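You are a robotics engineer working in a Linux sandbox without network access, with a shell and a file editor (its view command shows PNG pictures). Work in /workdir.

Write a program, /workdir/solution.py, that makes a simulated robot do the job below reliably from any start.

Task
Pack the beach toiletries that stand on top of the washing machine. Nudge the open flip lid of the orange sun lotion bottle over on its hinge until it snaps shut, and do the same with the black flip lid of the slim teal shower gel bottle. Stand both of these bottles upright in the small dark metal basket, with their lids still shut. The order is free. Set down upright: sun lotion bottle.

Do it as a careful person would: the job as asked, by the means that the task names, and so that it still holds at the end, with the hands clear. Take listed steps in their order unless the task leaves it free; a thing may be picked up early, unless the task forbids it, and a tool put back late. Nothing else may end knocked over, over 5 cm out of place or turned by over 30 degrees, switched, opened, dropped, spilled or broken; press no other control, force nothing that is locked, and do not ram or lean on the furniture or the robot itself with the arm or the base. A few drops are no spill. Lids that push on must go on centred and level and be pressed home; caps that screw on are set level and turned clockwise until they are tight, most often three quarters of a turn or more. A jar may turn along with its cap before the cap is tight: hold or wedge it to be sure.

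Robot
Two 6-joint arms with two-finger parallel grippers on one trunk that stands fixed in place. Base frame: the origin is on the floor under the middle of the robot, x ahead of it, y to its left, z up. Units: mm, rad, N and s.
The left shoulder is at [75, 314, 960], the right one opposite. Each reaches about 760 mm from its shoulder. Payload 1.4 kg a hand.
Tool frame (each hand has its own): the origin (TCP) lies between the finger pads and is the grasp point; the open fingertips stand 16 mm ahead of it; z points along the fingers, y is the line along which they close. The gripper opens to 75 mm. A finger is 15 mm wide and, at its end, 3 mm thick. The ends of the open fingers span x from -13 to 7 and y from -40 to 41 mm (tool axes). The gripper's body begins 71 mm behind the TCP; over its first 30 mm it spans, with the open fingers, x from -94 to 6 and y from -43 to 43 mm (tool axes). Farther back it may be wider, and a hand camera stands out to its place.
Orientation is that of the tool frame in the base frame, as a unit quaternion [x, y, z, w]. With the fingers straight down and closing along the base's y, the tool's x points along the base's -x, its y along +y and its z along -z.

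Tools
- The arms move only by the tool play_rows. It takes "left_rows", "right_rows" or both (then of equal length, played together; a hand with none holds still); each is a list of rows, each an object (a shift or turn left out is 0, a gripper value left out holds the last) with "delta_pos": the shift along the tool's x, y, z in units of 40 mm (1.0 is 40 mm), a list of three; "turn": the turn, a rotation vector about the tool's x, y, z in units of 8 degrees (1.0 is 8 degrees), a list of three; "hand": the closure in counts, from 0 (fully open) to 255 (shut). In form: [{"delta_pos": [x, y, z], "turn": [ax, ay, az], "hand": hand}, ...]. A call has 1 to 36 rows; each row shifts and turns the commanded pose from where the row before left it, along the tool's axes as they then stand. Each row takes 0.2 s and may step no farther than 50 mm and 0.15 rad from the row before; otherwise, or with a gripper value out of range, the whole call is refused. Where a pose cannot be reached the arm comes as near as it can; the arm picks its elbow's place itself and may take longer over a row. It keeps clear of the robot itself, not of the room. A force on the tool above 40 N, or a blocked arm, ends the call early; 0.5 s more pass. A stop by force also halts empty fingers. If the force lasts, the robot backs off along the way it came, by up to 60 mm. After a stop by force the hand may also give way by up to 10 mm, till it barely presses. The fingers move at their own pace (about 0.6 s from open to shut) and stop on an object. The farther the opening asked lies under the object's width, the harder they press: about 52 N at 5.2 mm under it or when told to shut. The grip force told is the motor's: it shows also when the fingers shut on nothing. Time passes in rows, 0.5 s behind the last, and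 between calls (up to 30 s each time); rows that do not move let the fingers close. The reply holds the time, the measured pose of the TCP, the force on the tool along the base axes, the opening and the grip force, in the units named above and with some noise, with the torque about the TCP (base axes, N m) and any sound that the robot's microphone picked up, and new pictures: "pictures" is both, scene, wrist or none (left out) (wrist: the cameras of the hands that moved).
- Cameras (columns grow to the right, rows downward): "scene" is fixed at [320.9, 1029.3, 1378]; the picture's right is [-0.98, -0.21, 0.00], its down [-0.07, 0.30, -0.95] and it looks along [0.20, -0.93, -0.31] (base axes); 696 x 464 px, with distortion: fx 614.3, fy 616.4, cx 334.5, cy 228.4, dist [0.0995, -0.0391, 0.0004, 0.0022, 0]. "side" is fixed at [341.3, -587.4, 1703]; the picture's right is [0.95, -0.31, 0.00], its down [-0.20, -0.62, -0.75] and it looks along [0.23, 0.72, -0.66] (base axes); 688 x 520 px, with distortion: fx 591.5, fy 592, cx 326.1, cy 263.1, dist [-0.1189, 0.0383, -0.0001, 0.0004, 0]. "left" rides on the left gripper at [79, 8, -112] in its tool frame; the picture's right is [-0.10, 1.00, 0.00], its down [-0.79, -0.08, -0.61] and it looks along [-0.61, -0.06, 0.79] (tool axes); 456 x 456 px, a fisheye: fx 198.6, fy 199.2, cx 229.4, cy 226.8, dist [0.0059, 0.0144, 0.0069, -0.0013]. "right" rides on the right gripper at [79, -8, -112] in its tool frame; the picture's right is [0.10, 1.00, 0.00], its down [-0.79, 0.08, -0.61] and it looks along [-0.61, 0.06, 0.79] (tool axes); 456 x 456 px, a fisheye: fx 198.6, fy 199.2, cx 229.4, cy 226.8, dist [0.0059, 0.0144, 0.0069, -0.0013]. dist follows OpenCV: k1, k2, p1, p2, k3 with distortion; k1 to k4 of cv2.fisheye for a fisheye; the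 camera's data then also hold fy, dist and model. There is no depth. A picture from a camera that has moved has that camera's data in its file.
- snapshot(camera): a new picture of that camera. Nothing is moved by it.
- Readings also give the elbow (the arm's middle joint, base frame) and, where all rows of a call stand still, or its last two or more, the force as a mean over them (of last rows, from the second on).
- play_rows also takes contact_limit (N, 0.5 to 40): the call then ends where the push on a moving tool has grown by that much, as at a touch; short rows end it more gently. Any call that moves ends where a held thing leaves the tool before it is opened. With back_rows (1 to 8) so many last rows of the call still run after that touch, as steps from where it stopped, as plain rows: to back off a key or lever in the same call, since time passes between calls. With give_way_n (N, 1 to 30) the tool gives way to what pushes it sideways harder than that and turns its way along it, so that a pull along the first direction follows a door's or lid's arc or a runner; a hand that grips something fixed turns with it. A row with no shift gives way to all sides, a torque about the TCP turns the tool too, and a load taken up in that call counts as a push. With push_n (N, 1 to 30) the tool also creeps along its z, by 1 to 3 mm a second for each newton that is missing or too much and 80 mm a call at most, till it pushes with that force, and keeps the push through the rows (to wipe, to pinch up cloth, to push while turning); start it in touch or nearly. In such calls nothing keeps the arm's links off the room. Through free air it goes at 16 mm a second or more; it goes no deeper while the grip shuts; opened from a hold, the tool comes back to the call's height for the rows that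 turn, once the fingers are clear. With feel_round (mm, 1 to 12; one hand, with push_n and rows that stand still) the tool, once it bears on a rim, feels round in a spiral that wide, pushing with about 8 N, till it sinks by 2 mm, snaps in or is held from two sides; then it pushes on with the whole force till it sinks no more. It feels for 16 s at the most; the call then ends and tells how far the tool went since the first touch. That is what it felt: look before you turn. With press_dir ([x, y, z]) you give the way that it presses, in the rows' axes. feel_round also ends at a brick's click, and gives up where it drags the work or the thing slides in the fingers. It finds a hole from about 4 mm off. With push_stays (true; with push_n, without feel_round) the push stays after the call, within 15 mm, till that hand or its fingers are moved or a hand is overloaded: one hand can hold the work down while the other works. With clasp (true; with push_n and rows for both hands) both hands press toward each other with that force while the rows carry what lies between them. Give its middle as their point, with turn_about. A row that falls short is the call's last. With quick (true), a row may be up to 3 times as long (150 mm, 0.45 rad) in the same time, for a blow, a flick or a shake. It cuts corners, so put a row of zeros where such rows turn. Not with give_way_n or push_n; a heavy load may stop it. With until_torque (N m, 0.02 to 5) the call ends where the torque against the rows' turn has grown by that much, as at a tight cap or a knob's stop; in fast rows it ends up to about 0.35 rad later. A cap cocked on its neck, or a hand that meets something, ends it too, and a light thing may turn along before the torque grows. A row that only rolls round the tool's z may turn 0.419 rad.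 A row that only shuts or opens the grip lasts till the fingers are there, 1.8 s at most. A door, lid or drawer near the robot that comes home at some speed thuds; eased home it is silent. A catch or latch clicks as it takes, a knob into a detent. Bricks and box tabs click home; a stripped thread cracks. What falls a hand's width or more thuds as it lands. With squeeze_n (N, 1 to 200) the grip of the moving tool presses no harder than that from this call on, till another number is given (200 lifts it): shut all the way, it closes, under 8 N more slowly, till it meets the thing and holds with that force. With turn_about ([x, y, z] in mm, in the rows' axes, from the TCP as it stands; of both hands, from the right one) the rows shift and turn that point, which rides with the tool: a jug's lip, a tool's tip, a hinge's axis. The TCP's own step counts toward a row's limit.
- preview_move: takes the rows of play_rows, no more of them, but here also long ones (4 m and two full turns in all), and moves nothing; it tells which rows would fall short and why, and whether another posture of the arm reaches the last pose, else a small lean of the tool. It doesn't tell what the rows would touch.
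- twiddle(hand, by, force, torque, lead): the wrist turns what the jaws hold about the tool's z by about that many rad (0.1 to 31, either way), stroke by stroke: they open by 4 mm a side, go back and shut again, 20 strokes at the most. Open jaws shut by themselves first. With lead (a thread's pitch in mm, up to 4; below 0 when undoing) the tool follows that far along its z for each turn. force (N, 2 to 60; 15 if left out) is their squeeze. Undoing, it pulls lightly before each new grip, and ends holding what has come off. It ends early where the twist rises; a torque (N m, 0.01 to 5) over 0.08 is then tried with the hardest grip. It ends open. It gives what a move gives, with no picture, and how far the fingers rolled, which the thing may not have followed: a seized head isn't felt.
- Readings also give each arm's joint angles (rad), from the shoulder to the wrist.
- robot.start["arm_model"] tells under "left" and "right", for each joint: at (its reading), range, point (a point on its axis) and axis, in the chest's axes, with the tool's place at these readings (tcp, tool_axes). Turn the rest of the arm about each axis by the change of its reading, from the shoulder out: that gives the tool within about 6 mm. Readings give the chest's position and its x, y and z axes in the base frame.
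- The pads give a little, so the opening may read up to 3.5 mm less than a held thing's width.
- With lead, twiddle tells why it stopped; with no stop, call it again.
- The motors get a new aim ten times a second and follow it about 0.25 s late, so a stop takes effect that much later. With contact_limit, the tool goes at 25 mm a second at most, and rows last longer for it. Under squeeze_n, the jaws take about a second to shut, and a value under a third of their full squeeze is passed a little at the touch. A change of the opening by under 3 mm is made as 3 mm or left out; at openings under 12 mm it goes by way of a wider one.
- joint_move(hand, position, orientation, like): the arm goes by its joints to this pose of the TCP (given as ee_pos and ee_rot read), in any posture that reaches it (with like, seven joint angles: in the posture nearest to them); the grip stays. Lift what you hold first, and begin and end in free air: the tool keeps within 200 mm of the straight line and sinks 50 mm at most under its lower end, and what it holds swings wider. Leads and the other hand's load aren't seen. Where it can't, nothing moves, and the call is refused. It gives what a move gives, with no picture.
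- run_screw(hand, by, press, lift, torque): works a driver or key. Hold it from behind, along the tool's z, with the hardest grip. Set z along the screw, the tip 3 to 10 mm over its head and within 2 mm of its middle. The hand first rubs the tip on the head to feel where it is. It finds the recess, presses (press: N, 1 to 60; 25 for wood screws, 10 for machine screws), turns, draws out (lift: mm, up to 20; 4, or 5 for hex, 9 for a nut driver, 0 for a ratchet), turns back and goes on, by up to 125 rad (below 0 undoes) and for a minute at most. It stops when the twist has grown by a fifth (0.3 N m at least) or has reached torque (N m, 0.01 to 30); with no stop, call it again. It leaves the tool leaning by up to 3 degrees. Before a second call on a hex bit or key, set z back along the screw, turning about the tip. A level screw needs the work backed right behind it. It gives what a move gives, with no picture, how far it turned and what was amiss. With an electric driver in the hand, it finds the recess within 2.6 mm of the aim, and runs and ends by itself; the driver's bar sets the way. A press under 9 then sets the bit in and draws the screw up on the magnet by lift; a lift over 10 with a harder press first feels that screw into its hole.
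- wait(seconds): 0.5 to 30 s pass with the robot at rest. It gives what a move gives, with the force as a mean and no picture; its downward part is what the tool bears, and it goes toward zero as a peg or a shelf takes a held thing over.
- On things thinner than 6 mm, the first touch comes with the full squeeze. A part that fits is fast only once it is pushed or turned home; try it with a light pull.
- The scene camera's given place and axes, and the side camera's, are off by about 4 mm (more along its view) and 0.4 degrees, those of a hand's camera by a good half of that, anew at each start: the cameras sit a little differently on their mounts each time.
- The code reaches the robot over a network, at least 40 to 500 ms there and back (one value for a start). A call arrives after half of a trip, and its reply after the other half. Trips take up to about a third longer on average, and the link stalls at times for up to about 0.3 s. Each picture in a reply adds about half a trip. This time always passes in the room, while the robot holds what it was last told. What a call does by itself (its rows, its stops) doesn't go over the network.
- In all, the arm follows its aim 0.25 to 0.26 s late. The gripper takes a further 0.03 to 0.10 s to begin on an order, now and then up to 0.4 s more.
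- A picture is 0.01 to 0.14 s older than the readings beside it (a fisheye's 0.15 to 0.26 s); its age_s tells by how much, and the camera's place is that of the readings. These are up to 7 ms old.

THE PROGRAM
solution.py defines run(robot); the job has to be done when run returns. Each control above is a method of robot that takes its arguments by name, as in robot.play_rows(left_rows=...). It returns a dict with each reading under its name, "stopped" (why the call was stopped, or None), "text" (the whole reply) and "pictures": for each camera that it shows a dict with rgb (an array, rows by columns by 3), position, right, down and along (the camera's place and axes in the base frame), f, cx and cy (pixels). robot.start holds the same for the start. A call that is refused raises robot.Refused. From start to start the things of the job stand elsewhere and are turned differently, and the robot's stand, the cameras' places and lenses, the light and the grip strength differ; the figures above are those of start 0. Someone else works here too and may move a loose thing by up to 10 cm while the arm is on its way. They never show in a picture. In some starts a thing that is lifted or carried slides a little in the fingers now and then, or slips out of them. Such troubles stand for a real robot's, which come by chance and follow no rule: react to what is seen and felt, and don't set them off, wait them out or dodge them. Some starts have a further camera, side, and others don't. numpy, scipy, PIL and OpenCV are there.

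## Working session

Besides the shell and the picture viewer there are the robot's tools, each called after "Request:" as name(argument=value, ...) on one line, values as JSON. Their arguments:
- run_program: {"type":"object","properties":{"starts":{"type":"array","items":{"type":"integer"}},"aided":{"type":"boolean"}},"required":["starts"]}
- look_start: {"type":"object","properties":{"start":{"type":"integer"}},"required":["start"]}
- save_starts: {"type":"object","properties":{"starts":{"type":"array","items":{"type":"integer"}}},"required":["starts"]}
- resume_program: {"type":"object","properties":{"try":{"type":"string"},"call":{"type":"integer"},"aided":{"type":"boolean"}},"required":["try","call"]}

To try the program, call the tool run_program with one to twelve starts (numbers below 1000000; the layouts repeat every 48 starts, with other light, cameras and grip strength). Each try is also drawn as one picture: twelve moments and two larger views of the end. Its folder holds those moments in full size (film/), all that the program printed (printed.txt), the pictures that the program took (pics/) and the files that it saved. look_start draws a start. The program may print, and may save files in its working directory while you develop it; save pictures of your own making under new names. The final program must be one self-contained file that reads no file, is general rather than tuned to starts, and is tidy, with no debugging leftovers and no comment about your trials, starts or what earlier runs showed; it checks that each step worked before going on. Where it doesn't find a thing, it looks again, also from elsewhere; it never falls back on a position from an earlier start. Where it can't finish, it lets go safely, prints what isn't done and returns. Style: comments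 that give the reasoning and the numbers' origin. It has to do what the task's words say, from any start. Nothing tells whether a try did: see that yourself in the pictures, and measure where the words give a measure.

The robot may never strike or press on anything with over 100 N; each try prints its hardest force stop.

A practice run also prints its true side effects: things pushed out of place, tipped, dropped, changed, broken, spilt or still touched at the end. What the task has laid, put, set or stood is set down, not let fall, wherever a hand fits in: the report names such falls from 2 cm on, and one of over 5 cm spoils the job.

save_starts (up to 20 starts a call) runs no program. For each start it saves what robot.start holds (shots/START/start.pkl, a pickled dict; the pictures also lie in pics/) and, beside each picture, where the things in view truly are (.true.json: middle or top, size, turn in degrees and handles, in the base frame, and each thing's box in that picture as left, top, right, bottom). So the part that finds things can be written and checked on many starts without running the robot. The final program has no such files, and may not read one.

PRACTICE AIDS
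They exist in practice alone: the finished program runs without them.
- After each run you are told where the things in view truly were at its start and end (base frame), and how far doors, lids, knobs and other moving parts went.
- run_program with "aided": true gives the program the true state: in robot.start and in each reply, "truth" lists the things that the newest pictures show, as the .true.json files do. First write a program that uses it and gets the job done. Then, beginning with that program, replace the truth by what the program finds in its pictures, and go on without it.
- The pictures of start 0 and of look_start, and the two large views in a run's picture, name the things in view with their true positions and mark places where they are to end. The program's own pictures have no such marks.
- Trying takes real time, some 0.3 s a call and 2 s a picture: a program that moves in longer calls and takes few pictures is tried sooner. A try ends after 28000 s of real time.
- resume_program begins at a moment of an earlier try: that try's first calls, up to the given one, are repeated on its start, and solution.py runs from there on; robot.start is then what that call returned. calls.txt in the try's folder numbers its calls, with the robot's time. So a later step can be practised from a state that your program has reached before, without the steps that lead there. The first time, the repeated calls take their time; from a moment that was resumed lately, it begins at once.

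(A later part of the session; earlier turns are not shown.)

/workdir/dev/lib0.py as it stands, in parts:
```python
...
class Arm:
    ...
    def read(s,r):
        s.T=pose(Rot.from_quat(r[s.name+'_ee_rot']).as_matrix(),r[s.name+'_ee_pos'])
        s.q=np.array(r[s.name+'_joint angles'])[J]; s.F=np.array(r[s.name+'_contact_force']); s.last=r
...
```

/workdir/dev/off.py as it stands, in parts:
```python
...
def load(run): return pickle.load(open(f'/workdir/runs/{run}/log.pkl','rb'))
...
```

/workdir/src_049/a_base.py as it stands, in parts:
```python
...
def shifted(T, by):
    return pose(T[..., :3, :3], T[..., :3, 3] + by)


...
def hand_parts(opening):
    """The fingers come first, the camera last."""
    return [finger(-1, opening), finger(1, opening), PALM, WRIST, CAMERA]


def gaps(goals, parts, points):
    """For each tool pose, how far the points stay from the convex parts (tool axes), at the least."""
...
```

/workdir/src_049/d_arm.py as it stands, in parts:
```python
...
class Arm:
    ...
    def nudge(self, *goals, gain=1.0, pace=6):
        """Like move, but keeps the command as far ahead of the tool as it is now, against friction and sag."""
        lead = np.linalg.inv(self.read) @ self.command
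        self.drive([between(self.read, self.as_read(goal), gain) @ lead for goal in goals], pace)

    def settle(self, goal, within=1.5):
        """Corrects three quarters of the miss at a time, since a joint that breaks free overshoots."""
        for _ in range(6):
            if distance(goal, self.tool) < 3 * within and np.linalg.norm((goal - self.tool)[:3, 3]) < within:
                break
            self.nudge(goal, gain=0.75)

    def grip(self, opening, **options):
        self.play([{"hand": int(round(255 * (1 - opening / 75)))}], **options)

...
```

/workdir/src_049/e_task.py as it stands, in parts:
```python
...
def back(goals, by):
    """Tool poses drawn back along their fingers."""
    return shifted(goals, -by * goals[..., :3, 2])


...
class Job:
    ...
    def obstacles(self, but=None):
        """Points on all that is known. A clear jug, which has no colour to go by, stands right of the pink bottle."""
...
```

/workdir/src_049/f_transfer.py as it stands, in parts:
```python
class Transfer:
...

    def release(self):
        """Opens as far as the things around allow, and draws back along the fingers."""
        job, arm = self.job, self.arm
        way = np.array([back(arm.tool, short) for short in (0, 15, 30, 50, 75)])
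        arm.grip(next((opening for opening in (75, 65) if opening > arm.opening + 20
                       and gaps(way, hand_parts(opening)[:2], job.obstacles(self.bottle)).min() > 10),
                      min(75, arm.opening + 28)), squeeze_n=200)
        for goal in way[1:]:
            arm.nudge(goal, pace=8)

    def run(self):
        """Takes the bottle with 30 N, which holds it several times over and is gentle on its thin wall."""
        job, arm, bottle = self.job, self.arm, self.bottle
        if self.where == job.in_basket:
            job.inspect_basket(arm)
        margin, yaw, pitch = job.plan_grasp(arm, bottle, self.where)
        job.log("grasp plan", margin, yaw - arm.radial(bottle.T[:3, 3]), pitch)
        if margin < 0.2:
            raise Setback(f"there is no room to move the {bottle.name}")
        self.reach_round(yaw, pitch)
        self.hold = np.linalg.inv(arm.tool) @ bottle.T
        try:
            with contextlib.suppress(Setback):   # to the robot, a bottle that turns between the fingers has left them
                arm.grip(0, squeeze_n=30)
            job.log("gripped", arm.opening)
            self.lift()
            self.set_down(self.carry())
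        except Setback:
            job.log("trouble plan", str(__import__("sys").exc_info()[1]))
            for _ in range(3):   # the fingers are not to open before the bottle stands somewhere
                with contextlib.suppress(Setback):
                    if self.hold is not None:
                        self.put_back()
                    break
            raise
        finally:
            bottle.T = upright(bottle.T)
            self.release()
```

View /workdir/dev/m176.png

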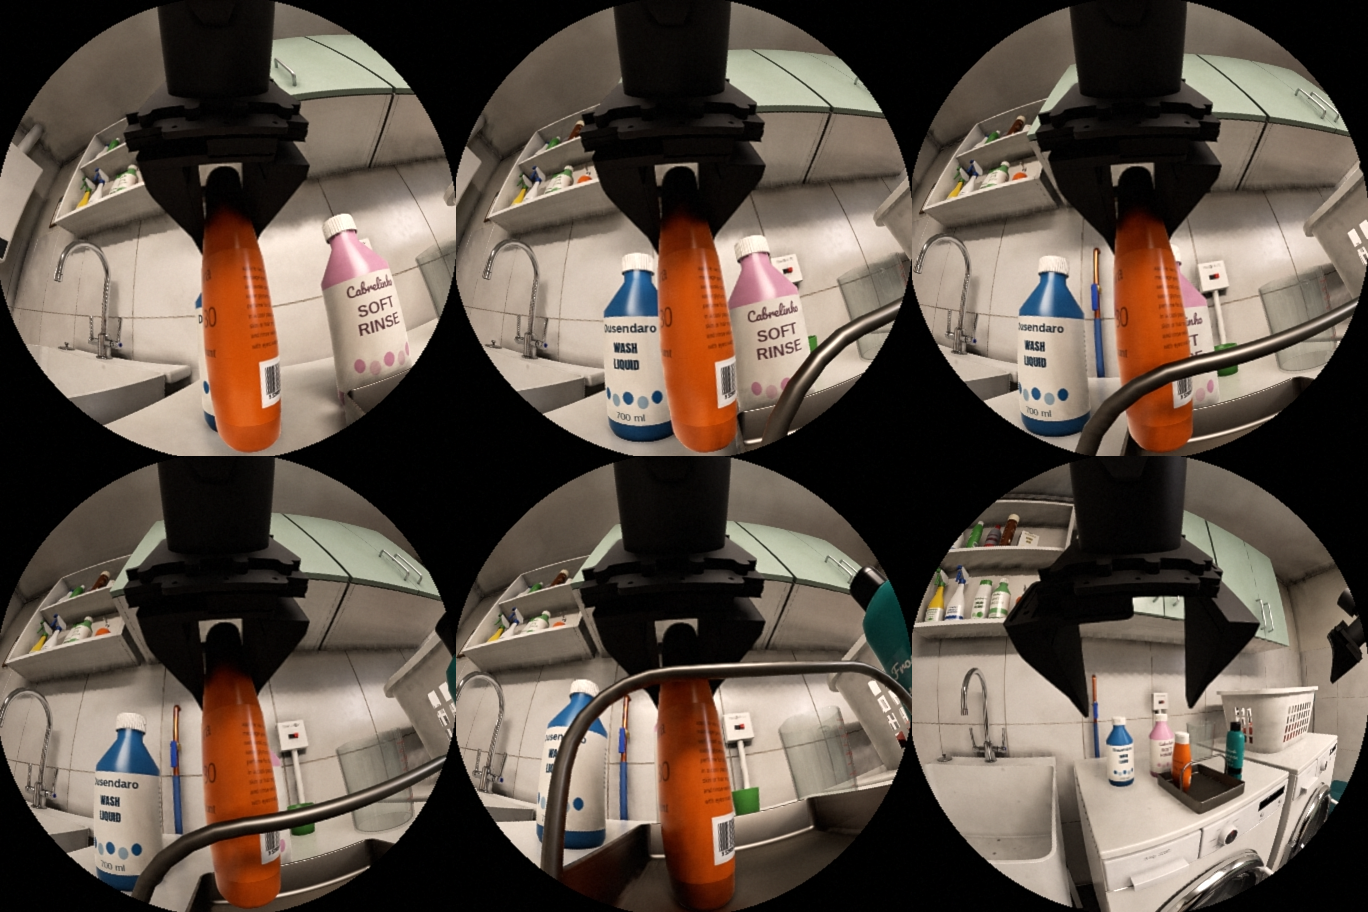

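Request:
resume_program(try="050_start152", call=44, aided=true)

```text
start 152: the program ran to its end; ended at 65 s after 3 calls; force stops 0; side effects: none; picture: runs/051_start152/film.png
truly, at the start (base frame, mm): orange sun lotion bottle flip lid middle [669.0, 246.0, 1016.0], turned to 80.0 degrees (shut 0.0, open 150.0); teal shower gel bottle flip lid middle [713.0, -167.0, 1036.0], turned to 80.0 degrees (shut 0.0, open 150.0); sun lotion bottle middle [674.0, 232.0, 926.0], turned 21.0 degrees; top basket top [590.0, 16.0, 854.0], turned 97.0 degrees; shower gel bottle middle [700.0, -161.0, 936.0], turned -116.0 degrees; washing machine start button middle [494.0, -275.0, 760.0], slid to -0.0 (shut 0.0, open 2.0); washing machine power button middle [494.0, -170.0, 760.0], slid to -0.0 (shut 0.0, open 2.0); tumble dryer water tank middle [548.0, -462.0, 768.0], slid to 0.0 (shut 0.0, open 200.0); washing machine soap drawer middle [577.0, 166.0, 770.0], slid to 0.0 (shut 0.0, open 200.0); washing machine program dial middle [486.0, -15.0, 776.0], turned to 0.0 degrees (shut 0.0, open 315.0); wire basket middle [590.0, 16.0, 902.0], turned 97.0 degrees; tumble dryer program dial middle [466.0, -645.0, 776.0], turned to 0.0 degrees (shut 0.0, open 315.0); laundry liquid bottle middle [780.0, 150.0, 950.0], turned -90.0 degrees; laundry liquid bottle cap middle [780.0, 150.0, 1043.0], turned -90.0 degrees
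truly, at the end (base frame, mm): orange sun lotion bottle flip lid middle [674.0, 232.0, 1006.0], turned to -0.0 degrees (shut 0.0, open 150.0); teal shower gel bottle flip lid middle [713.0, -167.0, 1036.0], turned to 80.0 degrees (shut 0.0, open 150.0); sun lotion bottle middle [674.0, 233.0, 926.0], turned 21.0 degrees; top basket top [590.0, 16.0, 854.0], turned 97.0 degrees; shower gel bottle middle [700.0, -161.0, 936.0], turned -116.0 degrees; laundry liquid bottle cap middle [780.0, 150.0, 1043.0], turned -90.0 degrees; laundry liquid bottle middle [780.0, 150.0, 950.0], turned -90.0 degrees; wire basket middle [590.0, 16.0, 902.0], turned 97.0 degrees; washing machine soap drawer middle [577.0, 166.0, 770.0], slid to 0.0 (shut 0.0, open 200.0); fabric conditioner bottle cap middle [780.0, 10.0, 1043.0], turned -90.0 degrees; fabric conditioner bottle middle [780.0, 10.0, 950.0], turned -90.0 degrees; washing machine program dial middle [486.0, -15.0, 776.0], turned to 0.0 degrees (shut 0.0, open 315.0); washing machine start button middle [494.0, -275.0, 760.0], slid to -0.0 (shut 0.0, open 2.0); washing machine power button middle [494.0, -170.0, 760.0], slid to -0.0 (shut 0.0, open 2.0); tumble dryer water tank middle [548.0, -462.0, 768.0], slid to 0.0 (shut 0.0, open 200.0)
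truly, parts that move: orange sun lotion bottle flip lid turns from 0 (shut) to 150 (open) degrees: 80 at the start, -0 to 80 on the way, -0 at the end; teal shower gel bottle flip lid turns from 0 (shut) to 150 (open) degrees: 80 at the start, 80 to 80 on the way, 80 at the end; washing machine start button slides from 0 (shut) to 2 (open) mm: -0 at the start, -0 to -0 on the way, -0 at the end; washing machine power button slides from 0 (shut) to 2 (open) mm: -0 at the start, -0 to -0 on the way, -0 at the end; tumble dryer water tank slides from 0 (shut) to 200 (open) mm: 0 at the start, 0 to 0 on the way, 0 at the end; washing machine soap drawer slides from 0 (shut) to 200 (open) mm: 0 at the start, 0 to 0 on the way, 0 at the end; washing machine program dial turns from 0 (shut) to 315 (open) degrees: 0 at the start, 0 to 0 on the way, 0 at the end; tumble dryer program dial turns from 0 (shut) to 315 (open) degrees: 0 at the start, 0 to 0 on the way, 0 at the end
stopped stopped in row 20 (left hand): the arm was blocked; the commanded pose is now the measured one
time 63.4
left_ee_pos [582.1, 186.9, 1010.5]
left_ee_rot [-0.164, 0.819, 0.198, 0.513]
left_contact_force [-4.7, 3.1, -3.8]
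left_wrist_torque [0.01, -0.04, -0.06]
left_gripper_width 0.0
left_grasp_force 41.5
left_joint angles [0.436, 0.497, 0.0, 1.431, 0.318, 2.457, 0.386]
left_elbow [192.1, 238.0, 1192.1]
stopped in row 20 (left hand) the arm was blocked; the commanded pose is now the measured one
orange sun lotion bottle flip lid [674.0, 232.0, 1006.0] None
teal shower gel bottle flip lid [713.0, -167.0, 1036.0] None
sun lotion bottle [674.0, 233.0, 926.0] 0
top basket None None
shower gel bottle [700.0, -161.0, 936.0] 0
wire basket [590.0, 16.0, 902.0] 0
```

```bash
cd /workdir; cat > /workdir/solution.py <<'E'
def run(robot):
    s = robot.start
    print({k: v for k, v in s.items() if k.startswith(("left_", "stopped", "time", "heard")) and "elbow" not in k and "torque" not in k})
    r = robot.snapshot(camera="scene")
    for t in r.get("truth", []):
        if t["name"] in ("sun lotion bottle", "wire basket"):
            print(t["name"], t.get("centre"), t.get("tilt"))
E
python3 -c "
import pickle,glob
s=pickle.load(open(glob.glob('shots/*/start.pkl')[0],'rb')); print(s['arm_model']['left']['range'])"
```

```text
[[-2.58309, 3.01942], [-1.53589, 2.05949], [0.0, 0.0], [0.03491, 3.05433], [-1.53589, 1.53589], [0.03491, 3.10669], [-2.05949, 2.05949]]
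```

Request:
resume_program(try="050_start152", call=43, aided=true)

```text
start 152: the program ran to its end; ended at 59 s after 1 calls; force stops 0; side effects: none; picture: runs/052_start152/film.png
truly, at the start (base frame, mm): orange sun lotion bottle flip lid middle [669.0, 246.0, 1016.0], turned to 80.0 degrees (shut 0.0, open 150.0); teal shower gel bottle flip lid middle [713.0, -167.0, 1036.0], turned to 80.0 degrees (shut 0.0, open 150.0); sun lotion bottle middle [674.0, 232.0, 926.0], turned 21.0 degrees; top basket top [590.0, 16.0, 854.0], turned 97.0 degrees; shower gel bottle middle [700.0, -161.0, 936.0], turned -116.0 degrees; washing machine start button middle [494.0, -275.0, 760.0], slid to -0.0 (shut 0.0, open 2.0); washing machine power button middle [494.0, -170.0, 760.0], slid to -0.0 (shut 0.0, open 2.0); tumble dryer water tank middle [548.0, -462.0, 768.0], slid to 0.0 (shut 0.0, open 200.0); washing machine soap drawer middle [577.0, 166.0, 770.0], slid to 0.0 (shut 0.0, open 200.0); washing machine program dial middle [486.0, -15.0, 776.0], turned to 0.0 degrees (shut 0.0, open 315.0); wire basket middle [590.0, 16.0, 902.0], turned 97.0 degrees; tumble dryer program dial middle [466.0, -645.0, 776.0], turned to 0.0 degrees (shut 0.0, open 315.0); laundry liquid bottle middle [780.0, 150.0, 950.0], turned -90.0 degrees; laundry liquid bottle cap middle [780.0, 150.0, 1043.0], turned -90.0 degrees
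truly, at the end (base frame, mm): orange sun lotion bottle flip lid middle [674.0, 232.0, 1006.0], turned to -0.0 degrees (shut 0.0, open 150.0); teal shower gel bottle flip lid middle [713.0, -167.0, 1036.0], turned to 80.0 degrees (shut 0.0, open 150.0); sun lotion bottle middle [674.0, 233.0, 926.0], turned 21.0 degrees; top basket top [590.0, 16.0, 854.0], turned 97.0 degrees; shower gel bottle middle [700.0, -161.0, 936.0], turned -116.0 degrees; laundry liquid bottle cap middle [780.0, 150.0, 1043.0], turned -90.0 degrees; laundry liquid bottle middle [780.0, 150.0, 950.0], turned -90.0 degrees; fabric conditioner bottle cap middle [780.0, 10.0, 1043.0], turned -90.0 degrees; fabric conditioner bottle middle [780.0, 10.0, 950.0], turned -90.0 degrees; washing machine soap drawer middle [577.0, 166.0, 770.0], slid to 0.0 (shut 0.0, open 200.0); wire basket middle [590.0, 16.0, 902.0], turned 97.0 degrees; washing machine start button middle [494.0, -275.0, 760.0], slid to -0.0 (shut 0.0, open 2.0); washing machine power button middle [494.0, -170.0, 760.0], slid to -0.0 (shut 0.0, open 2.0); washer water valve middle [1052.0, 170.0, 1055.0], turned to 90.0 degrees (shut 0.0, open 90.0); washing machine program dial middle [486.0, -15.0, 776.0], turned to 0.0 degrees (shut 0.0, open 315.0); tumble dryer water tank middle [548.0, -462.0, 768.0], slid to 0.0 (shut 0.0, open 200.0)
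truly, parts that move: orange sun lotion bottle flip lid turns from 0 (shut) to 150 (open) degrees: 80 at the start, -0 to 80 on the way, -0 at the end; teal shower gel bottle flip lid turns from 0 (shut) to 150 (open) degrees: 80 at the start, 80 to 80 on the way, 80 at the end; washing machine start button slides from 0 (shut) to 2 (open) mm: -0 at the start, -0 to -0 on the way, -0 at the end; washing machine power button slides from 0 (shut) to 2 (open) mm: -0 at the start, -0 to -0 on the way, -0 at the end; tumble dryer water tank slides from 0 (shut) to 200 (open) mm: 0 at the start, 0 to 0 on the way, 0 at the end; washing machine soap drawer slides from 0 (shut) to 200 (open) mm: 0 at the start, 0 to 0 on the way, 0 at the end; washing machine program dial turns from 0 (shut) to 315 (open) degrees: 0 at the start, 0 to 0 on the way, 0 at the end; tumble dryer program dial turns from 0 (shut) to 315 (open) degrees: 0 at the start, 0 to 0 on the way, 0 at the end
{'stopped': None, 'time': 58.2, 'left_ee_pos': [712.0, 241.7, 1039.5], 'left_ee_rot': [-0.286, 0.663, 0.338, 0.604], 'left_contact_force': [-3.6, 1.5, 0.0], 'left_gripper_width': 0.0, 'left_grasp_force': 41.5, 'left_joint angles': [0.332, 1.203, 0.0, 0.429, 0.075, 2.819, 0.023]}
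sun lotion bottle [674.0, 233.0, 926.0] 0
wire basket [590.0, 16.0, 902.0] 0
```

Request:
resume_program(try="050_start152", call=42, aided=true)

```text
start 152: the program ran to its end; ended at 57 s after 1 calls; force stops 0; side effects: none; picture: runs/053_start152/film.png
truly, at the start (base frame, mm): orange sun lotion bottle flip lid middle [669.0, 246.0, 1016.0], turned to 80.0 degrees (shut 0.0, open 150.0); teal shower gel bottle flip lid middle [713.0, -167.0, 1036.0], turned to 80.0 degrees (shut 0.0, open 150.0); sun lotion bottle middle [674.0, 232.0, 926.0], turned 21.0 degrees; top basket top [590.0, 16.0, 854.0], turned 97.0 degrees; shower gel bottle middle [700.0, -161.0, 936.0], turned -116.0 degrees; washing machine start button middle [494.0, -275.0, 760.0], slid to -0.0 (shut 0.0, open 2.0); washing machine power button middle [494.0, -170.0, 760.0], slid to -0.0 (shut 0.0, open 2.0); tumble dryer water tank middle [548.0, -462.0, 768.0], slid to 0.0 (shut 0.0, open 200.0); washing machine soap drawer middle [577.0, 166.0, 770.0], slid to 0.0 (shut 0.0, open 200.0); washing machine program dial middle [486.0, -15.0, 776.0], turned to 0.0 degrees (shut 0.0, open 315.0); wire basket middle [590.0, 16.0, 902.0], turned 97.0 degrees; tumble dryer program dial middle [466.0, -645.0, 776.0], turned to 0.0 degrees (shut 0.0, open 315.0); laundry liquid bottle middle [780.0, 150.0, 950.0], turned -90.0 degrees; laundry liquid bottle cap middle [780.0, 150.0, 1043.0], turned -90.0 degrees
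truly, at the end (base frame, mm): orange sun lotion bottle flip lid middle [674.0, 232.0, 1006.0], turned to -0.0 degrees (shut 0.0, open 150.0); teal shower gel bottle flip lid middle [713.0, -167.0, 1036.0], turned to 80.0 degrees (shut 0.0, open 150.0); sun lotion bottle middle [674.0, 233.0, 926.0], turned 21.0 degrees; top basket top [590.0, 16.0, 854.0], turned 97.0 degrees; shower gel bottle middle [700.0, -161.0, 936.0], turned -116.0 degrees; laundry liquid bottle cap middle [780.0, 150.0, 1043.0], turned -90.0 degrees; laundry liquid bottle middle [780.0, 150.0, 950.0], turned -90.0 degrees; fabric conditioner bottle cap middle [780.0, 10.0, 1043.0], turned -90.0 degrees; fabric conditioner bottle middle [780.0, 10.0, 950.0], turned -90.0 degrees; washing machine soap drawer middle [577.0, 166.0, 770.0], slid to 0.0 (shut 0.0, open 200.0); wire basket middle [590.0, 16.0, 902.0], turned 97.0 degrees; washing machine start button middle [494.0, -275.0, 760.0], slid to -0.0 (shut 0.0, open 2.0); washer water valve middle [1052.0, 170.0, 1055.0], turned to 90.0 degrees (shut 0.0, open 90.0); washing machine power button middle [494.0, -170.0, 760.0], slid to -0.0 (shut 0.0, open 2.0); washing machine program dial middle [486.0, -15.0, 776.0], turned to 0.0 degrees (shut 0.0, open 315.0); tumble dryer water tank middle [548.0, -462.0, 768.0], slid to 0.0 (shut 0.0, open 200.0)
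truly, parts that move: orange sun lotion bottle flip lid turns from 0 (shut) to 150 (open) degrees: 80 at the start, -0 to 80 on the way, -0 at the end; teal shower gel bottle flip lid turns from 0 (shut) to 150 (open) degrees: 80 at the start, 80 to 80 on the way, 80 at the end; washing machine start button slides from 0 (shut) to 2 (open) mm: -0 at the start, -0 to -0 on the way, -0 at the end; washing machine power button slides from 0 (shut) to 2 (open) mm: -0 at the start, -0 to -0 on the way, -0 at the end; tumble dryer water tank slides from 0 (shut) to 200 (open) mm: 0 at the start, 0 to 0 on the way, 0 at the end; washing machine soap drawer slides from 0 (shut) to 200 (open) mm: 0 at the start, 0 to 0 on the way, 0 at the end; washing machine program dial turns from 0 (shut) to 315 (open) degrees: 0 at the start, 0 to 0 on the way, 0 at the end; tumble dryer program dial turns from 0 (shut) to 315 (open) degrees: 0 at the start, 0 to 0 on the way, 0 at the end
{'stopped': None, 'time': 56.6, 'left_ee_pos': [713.4, 241.1, 1009.6], 'left_ee_rot': [-0.268, 0.679, 0.355, 0.584], 'left_contact_force': [2.3, -0.4, -0.5], 'left_gripper_width': 0.0, 'left_grasp_force': 41.5, 'left_joint angles': [0.332, 1.258, 0.0, 0.403, 0.119, 2.819, 0.028]}
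sun lotion bottle [674.0, 233.0, 926.0] 0
wire basket [590.0, 16.0, 902.0] 0
```

Request:
resume_program(try="050_start152", call=41, aided=true)

```text
start 152: the program ran to its end; ended at 56 s after 1 calls; force stops 0; side effects: none; picture: runs/054_start152/film.png
truly, at the start (base frame, mm): orange sun lotion bottle flip lid middle [669.0, 246.0, 1016.0], turned to 80.0 degrees (shut 0.0, open 150.0); teal shower gel bottle flip lid middle [713.0, -167.0, 1036.0], turned to 80.0 degrees (shut 0.0, open 150.0); sun lotion bottle middle [674.0, 232.0, 926.0], turned 21.0 degrees; top basket top [590.0, 16.0, 854.0], turned 97.0 degrees; shower gel bottle middle [700.0, -161.0, 936.0], turned -116.0 degrees; washing machine start button middle [494.0, -275.0, 760.0], slid to -0.0 (shut 0.0, open 2.0); washing machine power button middle [494.0, -170.0, 760.0], slid to -0.0 (shut 0.0, open 2.0); tumble dryer water tank middle [548.0, -462.0, 768.0], slid to 0.0 (shut 0.0, open 200.0); washing machine soap drawer middle [577.0, 166.0, 770.0], slid to 0.0 (shut 0.0, open 200.0); washing machine program dial middle [486.0, -15.0, 776.0], turned to 0.0 degrees (shut 0.0, open 315.0); wire basket middle [590.0, 16.0, 902.0], turned 97.0 degrees; tumble dryer program dial middle [466.0, -645.0, 776.0], turned to 0.0 degrees (shut 0.0, open 315.0); laundry liquid bottle middle [780.0, 150.0, 950.0], turned -90.0 degrees; laundry liquid bottle cap middle [780.0, 150.0, 1043.0], turned -90.0 degrees
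truly, at the end (base frame, mm): orange sun lotion bottle flip lid middle [674.0, 232.0, 1006.0], turned to -0.0 degrees (shut 0.0, open 150.0); teal shower gel bottle flip lid middle [713.0, -167.0, 1036.0], turned to 80.0 degrees (shut 0.0, open 150.0); sun lotion bottle middle [674.0, 233.0, 926.0], turned 21.0 degrees; top basket top [590.0, 16.0, 854.0], turned 97.0 degrees; shower gel bottle middle [700.0, -161.0, 936.0], turned -116.0 degrees; laundry liquid bottle cap middle [780.0, 150.0, 1043.0], turned -90.0 degrees; laundry liquid bottle middle [780.0, 150.0, 950.0], turned -90.0 degrees; fabric conditioner bottle cap middle [780.0, 10.0, 1043.0], turned -90.0 degrees; fabric conditioner bottle middle [780.0, 10.0, 950.0], turned -90.0 degrees; washing machine soap drawer middle [577.0, 166.0, 770.0], slid to 0.0 (shut 0.0, open 200.0); wire basket middle [590.0, 16.0, 902.0], turned 97.0 degrees; washing machine start button middle [494.0, -275.0, 760.0], slid to -0.0 (shut 0.0, open 2.0); washer water valve middle [1052.0, 170.0, 1055.0], turned to 90.0 degrees (shut 0.0, open 90.0); washing machine power button middle [494.0, -170.0, 760.0], slid to -0.0 (shut 0.0, open 2.0); washing machine program dial middle [486.0, -15.0, 776.0], turned to 0.0 degrees (shut 0.0, open 315.0); tumble dryer water tank middle [548.0, -462.0, 768.0], slid to 0.0 (shut 0.0, open 200.0)
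truly, parts that move: orange sun lotion bottle flip lid turns from 0 (shut) to 150 (open) degrees: 80 at the start, -0 to 80 on the way, -0 at the end; teal shower gel bottle flip lid turns from 0 (shut) to 150 (open) degrees: 80 at the start, 80 to 80 on the way, 80 at the end; washing machine start button slides from 0 (shut) to 2 (open) mm: -0 at the start, -0 to -0 on the way, -0 at the end; washing machine power button slides from 0 (shut) to 2 (open) mm: -0 at the start, -0 to -0 on the way, -0 at the end; tumble dryer water tank slides from 0 (shut) to 200 (open) mm: 0 at the start, 0 to 0 on the way, 0 at the end; washing machine soap drawer slides from 0 (shut) to 200 (open) mm: 0 at the start, 0 to 0 on the way, 0 at the end; washing machine program dial turns from 0 (shut) to 315 (open) degrees: 0 at the start, 0 to 0 on the way, 0 at the end; tumble dryer program dial turns from 0 (shut) to 315 (open) degrees: 0 at the start, 0 to 0 on the way, 0 at the end
{'stopped': None, 'time': 55.1, 'left_ee_pos': [714.2, 241.0, 1025.1], 'left_ee_rot': [-0.287, 0.663, 0.337, 0.604], 'left_contact_force': [-2.1, 1.0, 1.6], 'left_gripper_width': 0.0, 'left_grasp_force': 41.5, 'left_joint angles': [0.332, 1.204, 0.0, 0.482, 0.023, 2.819, 0.028]}
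sun lotion bottle [674.0, 233.0, 926.0] 0
wire basket [590.0, 16.0, 902.0] 0
```

Request:
resume_program(try="050_start152", call=39, aided=true)

```text
start 152: the program ran to its end; ended at 51 s after 1 calls; force stops 0; side effects: sun lotion bottle flip is still touched; picture: runs/055_start152/film.png
truly, at the start (base frame, mm): orange sun lotion bottle flip lid middle [669.0, 246.0, 1016.0], turned to 80.0 degrees (shut 0.0, open 150.0); teal shower gel bottle flip lid middle [713.0, -167.0, 1036.0], turned to 80.0 degrees (shut 0.0, open 150.0); sun lotion bottle middle [674.0, 232.0, 926.0], turned 21.0 degrees; top basket top [590.0, 16.0, 854.0], turned 97.0 degrees; shower gel bottle middle [700.0, -161.0, 936.0], turned -116.0 degrees; washing machine start button middle [494.0, -275.0, 760.0], slid to -0.0 (shut 0.0, open 2.0); washing machine power button middle [494.0, -170.0, 760.0], slid to -0.0 (shut 0.0, open 2.0); tumble dryer water tank middle [548.0, -462.0, 768.0], slid to 0.0 (shut 0.0, open 200.0); washing machine soap drawer middle [577.0, 166.0, 770.0], slid to 0.0 (shut 0.0, open 200.0); washing machine program dial middle [486.0, -15.0, 776.0], turned to 0.0 degrees (shut 0.0, open 315.0); wire basket middle [590.0, 16.0, 902.0], turned 97.0 degrees; tumble dryer program dial middle [466.0, -645.0, 776.0], turned to 0.0 degrees (shut 0.0, open 315.0); laundry liquid bottle middle [780.0, 150.0, 950.0], turned -90.0 degrees; laundry liquid bottle cap middle [780.0, 150.0, 1043.0], turned -90.0 degrees
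truly, at the end (base frame, mm): orange sun lotion bottle flip lid middle [673.0, 232.0, 1008.0], turned to 6.9 degrees (shut 0.0, open 150.0); teal shower gel bottle flip lid middle [713.0, -167.0, 1036.0], turned to 80.0 degrees (shut 0.0, open 150.0); sun lotion bottle middle [674.0, 232.0, 926.0], turned 21.0 degrees; top basket top [590.0, 16.0, 854.0], turned 97.0 degrees; shower gel bottle middle [700.0, -161.0, 936.0], turned -116.0 degrees; laundry liquid bottle cap middle [780.0, 150.0, 1043.0], turned -90.0 degrees; laundry liquid bottle middle [780.0, 150.0, 950.0], turned -90.0 degrees; fabric conditioner bottle cap middle [780.0, 10.0, 1043.0], turned -90.0 degrees; fabric conditioner bottle middle [780.0, 10.0, 950.0], turned -90.0 degrees; washing machine soap drawer middle [577.0, 166.0, 770.0], slid to 0.0 (shut 0.0, open 200.0); wire basket middle [590.0, 16.0, 902.0], turned 97.0 degrees; washer water valve middle [1052.0, 170.0, 1055.0], turned to 90.0 degrees (shut 0.0, open 90.0); washing machine start button middle [494.0, -275.0, 760.0], slid to -0.0 (shut 0.0, open 2.0); washing machine power button middle [494.0, -170.0, 760.0], slid to -0.0 (shut 0.0, open 2.0); washing machine program dial middle [486.0, -15.0, 776.0], turned to 0.0 degrees (shut 0.0, open 315.0); tumble dryer water tank middle [548.0, -462.0, 768.0], slid to 0.0 (shut 0.0, open 200.0)
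truly, parts that move: orange sun lotion bottle flip lid turns from 0 (shut) to 150 (open) degrees: 80 at the start, 6.4 to 80 on the way, 6.9 at the end; teal shower gel bottle flip lid turns from 0 (shut) to 150 (open) degrees: 80 at the start, 80 to 80 on the way, 80 at the end; washing machine start button slides from 0 (shut) to 2 (open) mm: -0 at the start, -0 to -0 on the way, -0 at the end; washing machine power button slides from 0 (shut) to 2 (open) mm: -0 at the start, -0 to -0 on the way, -0 at the end; tumble dryer water tank slides from 0 (shut) to 200 (open) mm: 0 at the start, 0 to 0 on the way, 0 at the end; washing machine soap drawer slides from 0 (shut) to 200 (open) mm: 0 at the start, 0 to 0 on the way, 0 at the end; washing machine program dial turns from 0 (shut) to 315 (open) degrees: 0 at the start, 0 to 0 on the way, 0 at the end; tumble dryer program dial turns from 0 (shut) to 315 (open) degrees: 0 at the start, 0 to 0 on the way, 0 at the end
{'stopped': None, 'time': 50.6, 'left_ee_pos': [712.6, 241.1, 1008.2], 'left_ee_rot': [-0.289, 0.662, 0.333, 0.607], 'left_contact_force': [-8.4, 3.3, 5.4], 'left_gripper_width': 0.0, 'left_grasp_force': 41.5, 'left_joint angles': [0.332, 1.159, 0.0, 0.639, -0.094, 2.815, 0.037]}
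sun lotion bottle [674.0, 232.0, 926.0] 0
wire basket [590.0, 16.0, 902.0] 0
```

Request:
resume_program(try="050_start176", call=249, aided=true)

```text
start 176: the program ran to its end; ended at 262 s after 1 calls; force stops 0; side effects: sun lotion bottle is still touched; sun lotion bottle flip is still touched; picture: runs/056_start176/film.png
truly, at the start (base frame, mm): orange sun lotion bottle flip lid middle [661.0, 211.0, 1016.0], turned to 80.0 degrees (shut 0.0, open 150.0); teal shower gel bottle flip lid middle [652.0, -154.0, 1036.0], turned to 80.0 degrees (shut 0.0, open 150.0); sun lotion bottle middle [647.0, 214.0, 926.0], turned -102.0 degrees; top basket top [685.0, -21.0, 854.0], turned -90.0 degrees; shower gel bottle middle [653.0, -140.0, 936.0], turned 175.0 degrees; washing machine start button middle [544.0, -275.0, 760.0], slid to -0.0 (shut 0.0, open 2.0); washing machine power button middle [544.0, -170.0, 760.0], slid to -0.0 (shut 0.0, open 2.0); tumble dryer water tank middle [598.0, -462.0, 768.0], slid to 0.0 (shut 0.0, open 200.0); washing machine soap drawer middle [627.0, 166.0, 770.0], slid to 0.0 (shut 0.0, open 200.0); washing machine program dial middle [536.0, -15.0, 776.0], turned to 0.0 degrees (shut 0.0, open 315.0); tumble dryer program dial middle [516.0, -645.0, 776.0], turned to 0.0 degrees (shut 0.0, open 315.0); wire basket middle [685.0, -22.0, 902.0], turned -90.0 degrees
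truly, at the end (base frame, mm): orange sun lotion bottle flip lid middle [716.0, 18.0, 1050.0], turned to 0.0 degrees (shut 0.0, open 150.0); teal shower gel bottle flip lid middle [653.0, -139.0, 1026.0], turned to -0.0 degrees (shut 0.0, open 150.0); sun lotion bottle middle [717.0, 18.0, 970.0], turned -174.0 degrees; top basket top [685.0, -21.0, 854.0], turned -90.0 degrees; shower gel bottle middle [653.0, -140.0, 936.0], turned 175.0 degrees; fabric conditioner bottle cap middle [830.0, 10.0, 1043.0], turned -90.0 degrees; fabric conditioner bottle middle [830.0, 10.0, 950.0], turned -90.0 degrees; wire basket middle [685.0, -22.0, 902.0], turned -90.0 degrees; laundry liquid bottle cap middle [830.0, 150.0, 1043.0], turned -90.0 degrees; laundry liquid bottle middle [830.0, 150.0, 950.0], turned -90.0 degrees; washing machine soap drawer middle [627.0, 166.0, 770.0], slid to 0.0 (shut 0.0, open 200.0); washing machine program dial middle [536.0, -15.0, 776.0], turned to 0.0 degrees (shut 0.0, open 315.0); measuring jug middle [900.0, -220.0, 922.0], turned -60.0 degrees; dosing cup middle [1000.0, -100.0, 878.0], turned -90.0 degrees; washing machine power button middle [544.0, -170.0, 760.0], slid to -0.0 (shut 0.0, open 2.0); washing machine start button middle [544.0, -275.0, 760.0], slid to -0.0 (shut 0.0, open 2.0)
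truly, parts that move: orange sun lotion bottle flip lid turns from 0 (shut) to 150 (open) degrees: 80 at the start, -0 to 80.1 on the way, 0 at the end; teal shower gel bottle flip lid turns from 0 (shut) to 150 (open) degrees: 80 at the start, -0 to 80 on the way, -0 at the end; washing machine start button slides from 0 (shut) to 2 (open) mm: -0 at the start, -0 to -0 on the way, -0 at the end; washing machine power button slides from 0 (shut) to 2 (open) mm: -0 at the start, -0 to -0 on the way, -0 at the end; tumble dryer water tank slides from 0 (shut) to 200 (open) mm: 0 at the start, 0 to 0 on the way, 0 at the end; washing machine soap drawer slides from 0 (shut) to 200 (open) mm: 0 at the start, 0 to 0 on the way, 0 at the end; washing machine program dial turns from 0 (shut) to 315 (open) degrees: 0 at the start, 0 to 0 on the way, 0 at the end; tumble dryer program dial turns from 0 (shut) to 315 (open) degrees: 0 at the start, 0 to 0 on the way, 0 at the end
{'stopped': None, 'time': 261.5, 'left_ee_pos': [716.9, 15.8, 1030.1], 'left_ee_rot': [-0.036, 0.735, -0.025, 0.677], 'left_contact_force': [11.4, -7.2, -1.2], 'left_gripper_width': 27.6, 'left_grasp_force': 25.8, 'left_joint angles': [0.518, 1.009, 0.0, 0.827, -0.171, 2.098, 0.133]}
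sun lotion bottle [717.0, 18.0, 970.0] 1
wire basket [685.0, -22.0, 902.0] 0
```

Request:
resume_program(try="050_start176", call=263, aided=true)

```text
start 176: the program ran to its end; ended at 277 s after 1 calls; force stops 0; side effects: sun lotion bottle is still touched; picture: runs/057_start176/film.png
truly, at the start (base frame, mm): orange sun lotion bottle flip lid middle [661.0, 211.0, 1016.0], turned to 80.0 degrees (shut 0.0, open 150.0); teal shower gel bottle flip lid middle [652.0, -154.0, 1036.0], turned to 80.0 degrees (shut 0.0, open 150.0); sun lotion bottle middle [647.0, 214.0, 926.0], turned -102.0 degrees; top basket top [685.0, -21.0, 854.0], turned -90.0 degrees; shower gel bottle middle [653.0, -140.0, 936.0], turned 175.0 degrees; washing machine start button middle [544.0, -275.0, 760.0], slid to -0.0 (shut 0.0, open 2.0); washing machine power button middle [544.0, -170.0, 760.0], slid to -0.0 (shut 0.0, open 2.0); tumble dryer water tank middle [598.0, -462.0, 768.0], slid to 0.0 (shut 0.0, open 200.0); washing machine soap drawer middle [627.0, 166.0, 770.0], slid to 0.0 (shut 0.0, open 200.0); washing machine program dial middle [536.0, -15.0, 776.0], turned to 0.0 degrees (shut 0.0, open 315.0); tumble dryer program dial middle [516.0, -645.0, 776.0], turned to 0.0 degrees (shut 0.0, open 315.0); wire basket middle [685.0, -22.0, 902.0], turned -90.0 degrees
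truly, at the end (base frame, mm): orange sun lotion bottle flip lid middle [718.0, 17.0, 1010.0], turned to -0.0 degrees (shut 0.0, open 150.0); teal shower gel bottle flip lid middle [653.0, -139.0, 1026.0], turned to -0.0 degrees (shut 0.0, open 150.0); sun lotion bottle middle [719.0, 17.0, 930.0], turned -174.0 degrees; top basket top [685.0, -21.0, 854.0], turned -90.0 degrees; shower gel bottle middle [653.0, -140.0, 936.0], turned 175.0 degrees; fabric conditioner bottle middle [830.0, 10.0, 950.0], turned -90.0 degrees; wire basket middle [685.0, -22.0, 902.0], turned -90.0 degrees; fabric conditioner bottle cap middle [830.0, 10.0, 1043.0], turned -90.0 degrees; laundry liquid bottle middle [830.0, 150.0, 950.0], turned -90.0 degrees; laundry liquid bottle cap middle [830.0, 150.0, 1043.0], turned -90.0 degrees; washing machine soap drawer middle [627.0, 166.0, 770.0], slid to 0.0 (shut 0.0, open 200.0); washing machine program dial middle [536.0, -15.0, 776.0], turned to 0.0 degrees (shut 0.0, open 315.0); measuring jug middle [900.0, -220.0, 922.0], turned -60.0 degrees; dosing cup middle [1000.0, -100.0, 878.0], turned -90.0 degrees; washing machine power button middle [544.0, -170.0, 760.0], slid to -0.0 (shut 0.0, open 2.0); washing machine start button middle [544.0, -275.0, 760.0], slid to -0.0 (shut 0.0, open 2.0)
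truly, parts that move: orange sun lotion bottle flip lid turns from 0 (shut) to 150 (open) degrees: 80 at the start, 0 to 80 on the way, -0 at the end; teal shower gel bottle flip lid turns from 0 (shut) to 150 (open) degrees: 80 at the start, -0 to 80 on the way, -0 at the end; washing machine start button slides from 0 (shut) to 2 (open) mm: -0 at the start, -0 to -0 on the way, -0 at the end; washing machine power button slides from 0 (shut) to 2 (open) mm: -0 at the start, -0 to -0 on the way, -0 at the end; tumble dryer water tank slides from 0 (shut) to 200 (open) mm: 0 at the start, 0 to 0 on the way, 0 at the end; washing machine soap drawer slides from 0 (shut) to 200 (open) mm: 0 at the start, 0 to 0 on the way, 0 at the end; washing machine program dial turns from 0 (shut) to 315 (open) degrees: 0 at the start, 0 to 0 on the way, 0 at the end; tumble dryer program dial turns from 0 (shut) to 315 (open) degrees: 0 at the start, 0 to 0 on the way, 0 at the end
{'stopped': None, 'time': 277.3, 'left_ee_pos': [717.9, 14.2, 988.1], 'left_ee_rot': [-0.039, 0.729, -0.03, 0.682], 'left_contact_force': [-0.9, -0.2, 0.1], 'left_gripper_width': 27.4, 'left_grasp_force': 28.8, 'left_joint angles': [0.52, 1.04, 0.0, 0.949, -0.342, 2.096, 0.134]}
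sun lotion bottle [719.0, 17.0, 930.0] 1
wire basket [685.0, -22.0, 902.0] 0
```

```bash
cd /workdir; cat > dev/t38.py <<'E'
import pickle,numpy as np,sys,glob,re
from scipy.spatial.transform import Rotation as R
A=[]
for d in sorted(glob.glob('/workdir/runs/0[3-9]*_start*')):
    try: L=pickle.load(open(d+'/log.pkl','rb'))
    except Exception: continue
    if int(d.split('/')[-1][:3])<int(sys.argv[1]): continue
    for i,(n,k,r) in enumerate(L):
        for s in ('left','right'):
            rows=k.get(s+'_rows')
            if rows and 'hand' in rows[0] and k.get('squeeze_n')==200:
                j=i-1
                while j>0 and L[j][2].get(s+'_ee_pos') is None: j-=1
                if L[j][2][s+'_grasp_force']<15 or L[j][2][s+'_gripper_width']<15: continue
                def P(r):
                    M=R.from_quat(r[s+'_ee_rot']).as_matrix(); p=np.array(r[s+'_ee_pos']); return p,M,p+M@[93,0,-112]
                p0,M0,c0=P(L[j][2]); out=[]; zs=[]
                for q in range(i,min(i+int(sys.argv[2]),len(L))):
                    if L[q][2].get(s+'_ee_pos') is None: continue
                    p,M,c=P(L[q][2]); h=M0[:,2].copy(); h[2]=0; h/=np.linalg.norm(h)
                    out.append('%3.0f:%3.0f/%3.0f y%2.0f'%(-(p-p0)@h,p[2]-p0[2],c[2]-c0[2],(p-p0)@M0[:,1])); zs.append(c[2]-c0[2])
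                A.append(min(zs))
                if min(zs)<float(sys.argv[3]): print(d.split('/')[-1].ljust(13),s[0],'pitch %2.0f'%-np.degrees(np.arcsin(M0[2,2])),' | '.join(out))
print(len(A),np.percentile(A,[0,5,25,50,75]).round(1))
E
python3 dev/t38.py 30 5 -5
```

```text
030_start96   r pitch  5  -3: 12/  7 y-0 |  13: -8/ -7 y 2 |  30:  1/  2 y-0 |  50:  4/  4 y 0 |  74:  7/  7 y 0
033_start119  l pitch 22   0: -0/ -0 y-0 |  11: -6/ -5 y-2 |  28: 14/ 13 y-1 |  47: 18/ 17 y-1 |  71: 26/ 26 y-3
034_start128  r pitch  6  -1:  3/  2 y-1 |  12: -9/ -8 y 2 |  30:  7/  7 y 0 |  49:  5/  5 y 1 |  75:  8/  8 y 2
034_start129  r pitch  2   4:-20/-13 y-0 |  13:-24/-18 y-0 |  29:  4/  3 y 1 |  50:  3/  3 y 1 |  76:  3/  3 y 1
045_start128  l pitch  4  -0:  0/  0 y-0 |  12:-11/-10 y 1 |  29:  8/  7 y-2 |  50:  8/  8 y 1 |  74: 10/  9 y 1
045_start34   l pitch 17  -1:  2/  1 y-0 |  12: -6/ -5 y 0 |  27: 17/ 15 y-0 |  49: 12/ 14 y-1 |  71: 24/ 24 y-0
047_start128  r pitch  6  -1:  3/  2 y-2 |  12: -6/ -5 y 0 |  29:  5/  5 y-1 |  50:  5/  5 y 2 |  75:  9/  9 y 2
91 [-17.8  -5.2  -0.6   0.9   1.7]
```

Request:
resume_program(try="050_start176", call=267, aided=true)

```text
start 176: the program ran to its end; ended at 281 s after 1 calls; force stops 0; side effects: top basket is still touched; picture: runs/058_start176/film.png
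truly, at the start (base frame, mm): orange sun lotion bottle flip lid middle [661.0, 211.0, 1016.0], turned to 80.0 degrees (shut 0.0, open 150.0); teal shower gel bottle flip lid middle [652.0, -154.0, 1036.0], turned to 80.0 degrees (shut 0.0, open 150.0); sun lotion bottle middle [647.0, 214.0, 926.0], turned -102.0 degrees; top basket top [685.0, -21.0, 854.0], turned -90.0 degrees; shower gel bottle middle [653.0, -140.0, 936.0], turned 175.0 degrees; washing machine start button middle [544.0, -275.0, 760.0], slid to -0.0 (shut 0.0, open 2.0); washing machine power button middle [544.0, -170.0, 760.0], slid to -0.0 (shut 0.0, open 2.0); tumble dryer water tank middle [598.0, -462.0, 768.0], slid to 0.0 (shut 0.0, open 200.0); washing machine soap drawer middle [627.0, 166.0, 770.0], slid to 0.0 (shut 0.0, open 200.0); washing machine program dial middle [536.0, -15.0, 776.0], turned to 0.0 degrees (shut 0.0, open 315.0); tumble dryer program dial middle [516.0, -645.0, 776.0], turned to 0.0 degrees (shut 0.0, open 315.0); wire basket middle [685.0, -22.0, 902.0], turned -90.0 degrees
truly, at the end (base frame, mm): orange sun lotion bottle flip lid middle [713.0, 18.0, 1010.0], turned to -0.0 degrees (shut 0.0, open 150.0); teal shower gel bottle flip lid middle [653.0, -139.0, 1026.0], turned to -0.0 degrees (shut 0.0, open 150.0); sun lotion bottle middle [713.0, 18.0, 930.0], turned -175.0 degrees; top basket top [678.0, -19.0, 854.0], turned -90.0 degrees; shower gel bottle middle [653.0, -140.0, 936.0], turned 175.0 degrees; fabric conditioner bottle middle [830.0, 10.0, 950.0], turned -90.0 degrees; wire basket middle [678.0, -20.0, 902.0], turned -90.0 degrees; fabric conditioner bottle cap middle [830.0, 10.0, 1043.0], turned -90.0 degrees; laundry liquid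 bottle middle [830.0, 150.0, 950.0], turned -90.0 degrees; laundry liquid bottle cap middle [830.0, 150.0, 1043.0], turned -90.0 degrees; washing machine soap drawer middle [627.0, 166.0, 770.0], slid to 0.0 (shut 0.0, open 200.0); washing machine program dial middle [536.0, -15.0, 776.0], turned to 0.0 degrees (shut 0.0, open 315.0); measuring jug middle [900.0, -220.0, 922.0], turned -60.0 degrees; dosing cup middle [1000.0, -100.0, 878.0], turned -90.0 degrees; washing machine power button middle [544.0, -170.0, 760.0], slid to -0.0 (shut 0.0, open 2.0); washing machine start button middle [544.0, -275.0, 760.0], slid to -0.0 (shut 0.0, open 2.0)
truly, parts that move: orange sun lotion bottle flip lid turns from 0 (shut) to 150 (open) degrees: 80 at the start, -0 to 80 on the way, -0 at the end; teal shower gel bottle flip lid turns from 0 (shut) to 150 (open) degrees: 80 at the start, -0 to 80 on the way, -0 at the end; washing machine start button slides from 0 (shut) to 2 (open) mm: -0 at the start, -0 to -0 on the way, -0 at the end; washing machine power button slides from 0 (shut) to 2 (open) mm: -0 at the start, -0 to -0 on the way, -0 at the end; tumble dryer water tank slides from 0 (shut) to 200 (open) mm: 0 at the start, 0 to 0 on the way, 0 at the end; washing machine soap drawer slides from 0 (shut) to 200 (open) mm: 0 at the start, 0 to 0 on the way, 0 at the end; washing machine program dial turns from 0 (shut) to 315 (open) degrees: 0 at the start, 0 to 0 on the way, 0 at the end; tumble dryer program dial turns from 0 (shut) to 315 (open) degrees: 0 at the start, 0 to 0 on the way, 0 at the end
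{'stopped': None, 'time': 280.6, 'left_ee_pos': [709.3, 17.5, 986.4], 'left_ee_rot': [-0.042, 0.725, -0.032, 0.687], 'left_contact_force': [7.8, -4.3, -0.9], 'left_gripper_width': 74.5, 'left_grasp_force': 0.0, 'left_joint angles': [0.522, 0.995, 0.0, 1.058, -0.421, 2.103, 0.134]}
sun lotion bottle [713.0, 18.0, 930.0] 0
wire basket [678.0, -20.0, 902.0] 0
```

Request:
resume_program(try="050_start176", call=268, aided=true)

```text
start 176: the program ran to its end; ended at 282 s after 1 calls; force stops 0; side effects: none; picture: runs/059_start176/film.png
truly, at the start (base frame, mm): orange sun lotion bottle flip lid middle [661.0, 211.0, 1016.0], turned to 80.0 degrees (shut 0.0, open 150.0); teal shower gel bottle flip lid middle [652.0, -154.0, 1036.0], turned to 80.0 degrees (shut 0.0, open 150.0); sun lotion bottle middle [647.0, 214.0, 926.0], turned -102.0 degrees; top basket top [685.0, -21.0, 854.0], turned -90.0 degrees; shower gel bottle middle [653.0, -140.0, 936.0], turned 175.0 degrees; washing machine start button middle [544.0, -275.0, 760.0], slid to -0.0 (shut 0.0, open 2.0); washing machine power button middle [544.0, -170.0, 760.0], slid to -0.0 (shut 0.0, open 2.0); tumble dryer water tank middle [598.0, -462.0, 768.0], slid to 0.0 (shut 0.0, open 200.0); washing machine soap drawer middle [627.0, 166.0, 770.0], slid to 0.0 (shut 0.0, open 200.0); washing machine program dial middle [536.0, -15.0, 776.0], turned to 0.0 degrees (shut 0.0, open 315.0); tumble dryer program dial middle [516.0, -645.0, 776.0], turned to 0.0 degrees (shut 0.0, open 315.0); wire basket middle [685.0, -22.0, 902.0], turned -90.0 degrees
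truly, at the end (base frame, mm): orange sun lotion bottle flip lid middle [702.0, 19.0, 1010.0], turned to -0.0 degrees (shut 0.0, open 150.0); teal shower gel bottle flip lid middle [653.0, -139.0, 1026.0], turned to -0.0 degrees (shut 0.0, open 150.0); sun lotion bottle middle [702.0, 19.0, 930.0], turned -174.0 degrees; top basket top [668.0, -19.0, 854.0], turned -90.0 degrees; shower gel bottle middle [653.0, -140.0, 936.0], turned 175.0 degrees; wire basket middle [668.0, -20.0, 902.0], turned -90.0 degrees; fabric conditioner bottle middle [830.0, 10.0, 950.0], turned -90.0 degrees; fabric conditioner bottle cap middle [830.0, 10.0, 1043.0], turned -90.0 degrees; laundry liquid bottle middle [830.0, 150.0, 950.0], turned -90.0 degrees; laundry liquid bottle cap middle [830.0, 150.0, 1043.0], turned -90.0 degrees; washing machine program dial middle [536.0, -15.0, 776.0], turned to 0.0 degrees (shut 0.0, open 315.0); washing machine soap drawer middle [627.0, 166.0, 770.0], slid to 0.0 (shut 0.0, open 200.0); measuring jug middle [900.0, -220.0, 922.0], turned -60.0 degrees; washing machine power button middle [544.0, -170.0, 760.0], slid to -0.0 (shut 0.0, open 2.0); dosing cup middle [1000.0, -100.0, 878.0], turned -90.0 degrees; washing machine start button middle [544.0, -275.0, 760.0], slid to -0.0 (shut 0.0, open 2.0)
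truly, parts that move: orange sun lotion bottle flip lid turns from 0 (shut) to 150 (open) degrees: 80 at the start, -0 to 80 on the way, -0 at the end; teal shower gel bottle flip lid turns from 0 (shut) to 150 (open) degrees: 80 at the start, -0 to 80 on the way, -0 at the end; washing machine start button slides from 0 (shut) to 2 (open) mm: -0 at the start, -0 to -0 on the way, -0 at the end; washing machine power button slides from 0 (shut) to 2 (open) mm: -0 at the start, -0 to -0 on the way, -0 at the end; tumble dryer water tank slides from 0 (shut) to 200 (open) mm: 0 at the start, 0 to 0 on the way, 0 at the end; washing machine soap drawer slides from 0 (shut) to 200 (open) mm: 0 at the start, 0 to 0 on the way, 0 at the end; washing machine program dial turns from 0 (shut) to 315 (open) degrees: 0 at the start, 0 to 0 on the way, 0 at the end; tumble dryer program dial turns from 0 (shut) to 315 (open) degrees: 0 at the start, 0 to 0 on the way, 0 at the end
{'stopped': None, 'time': 281.8, 'left_ee_pos': [687.5, 12.9, 988.2], 'left_ee_rot': [-0.035, 0.731, -0.031, 0.681], 'left_contact_force': [6.2, -4.1, -1.0], 'left_gripper_width': 74.5, 'left_grasp_force': 0.0, 'left_joint angles': [0.548, 0.911, 0.0, 1.189, -0.447, 2.119, 0.136]}
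sun lotion bottle [702.0, 19.0, 930.0] 0
wire basket [668.0, -20.0, 902.0] 0
```

```bash
cd /workdir; python3 - <<'E'
p='src/f_transfer.py'; s=open(p).read()
a=s.index('    def release(self):'); b=s.index('    def run(self):')
s=s[:a]+'''    def release(self):
        """Opens as far as the things around allow, and draws back along the fingers.

        The camera hangs about as low as the basket's rim, and a soft arm dips by a centimetre as its
        joints reverse; so the hand first rises by a little more than that.
        """
        job, arm = self.job, self.arm
        way = np.array([arm.tool, *(shifted(back(arm.tool, short), 15 * UP) for short in (0, 15, 30, 50, 75))])
        arm.grip(next((opening for opening in (75, 65) if opening > arm.opening + 20
                       and gaps(way, hand_parts(opening)[:2], job.obstacles(self.bottle)).min() > 10),
                      min(75, arm.opening + 28)), squeeze_n=200)
        arm.settle(way[1], 5)
        for goal in way[2:]:
            arm.nudge(goal, pace=8)

'''+s[b:]
open(p,'w').write(s)
E
./mk.sh
```

```text
(no output)
```

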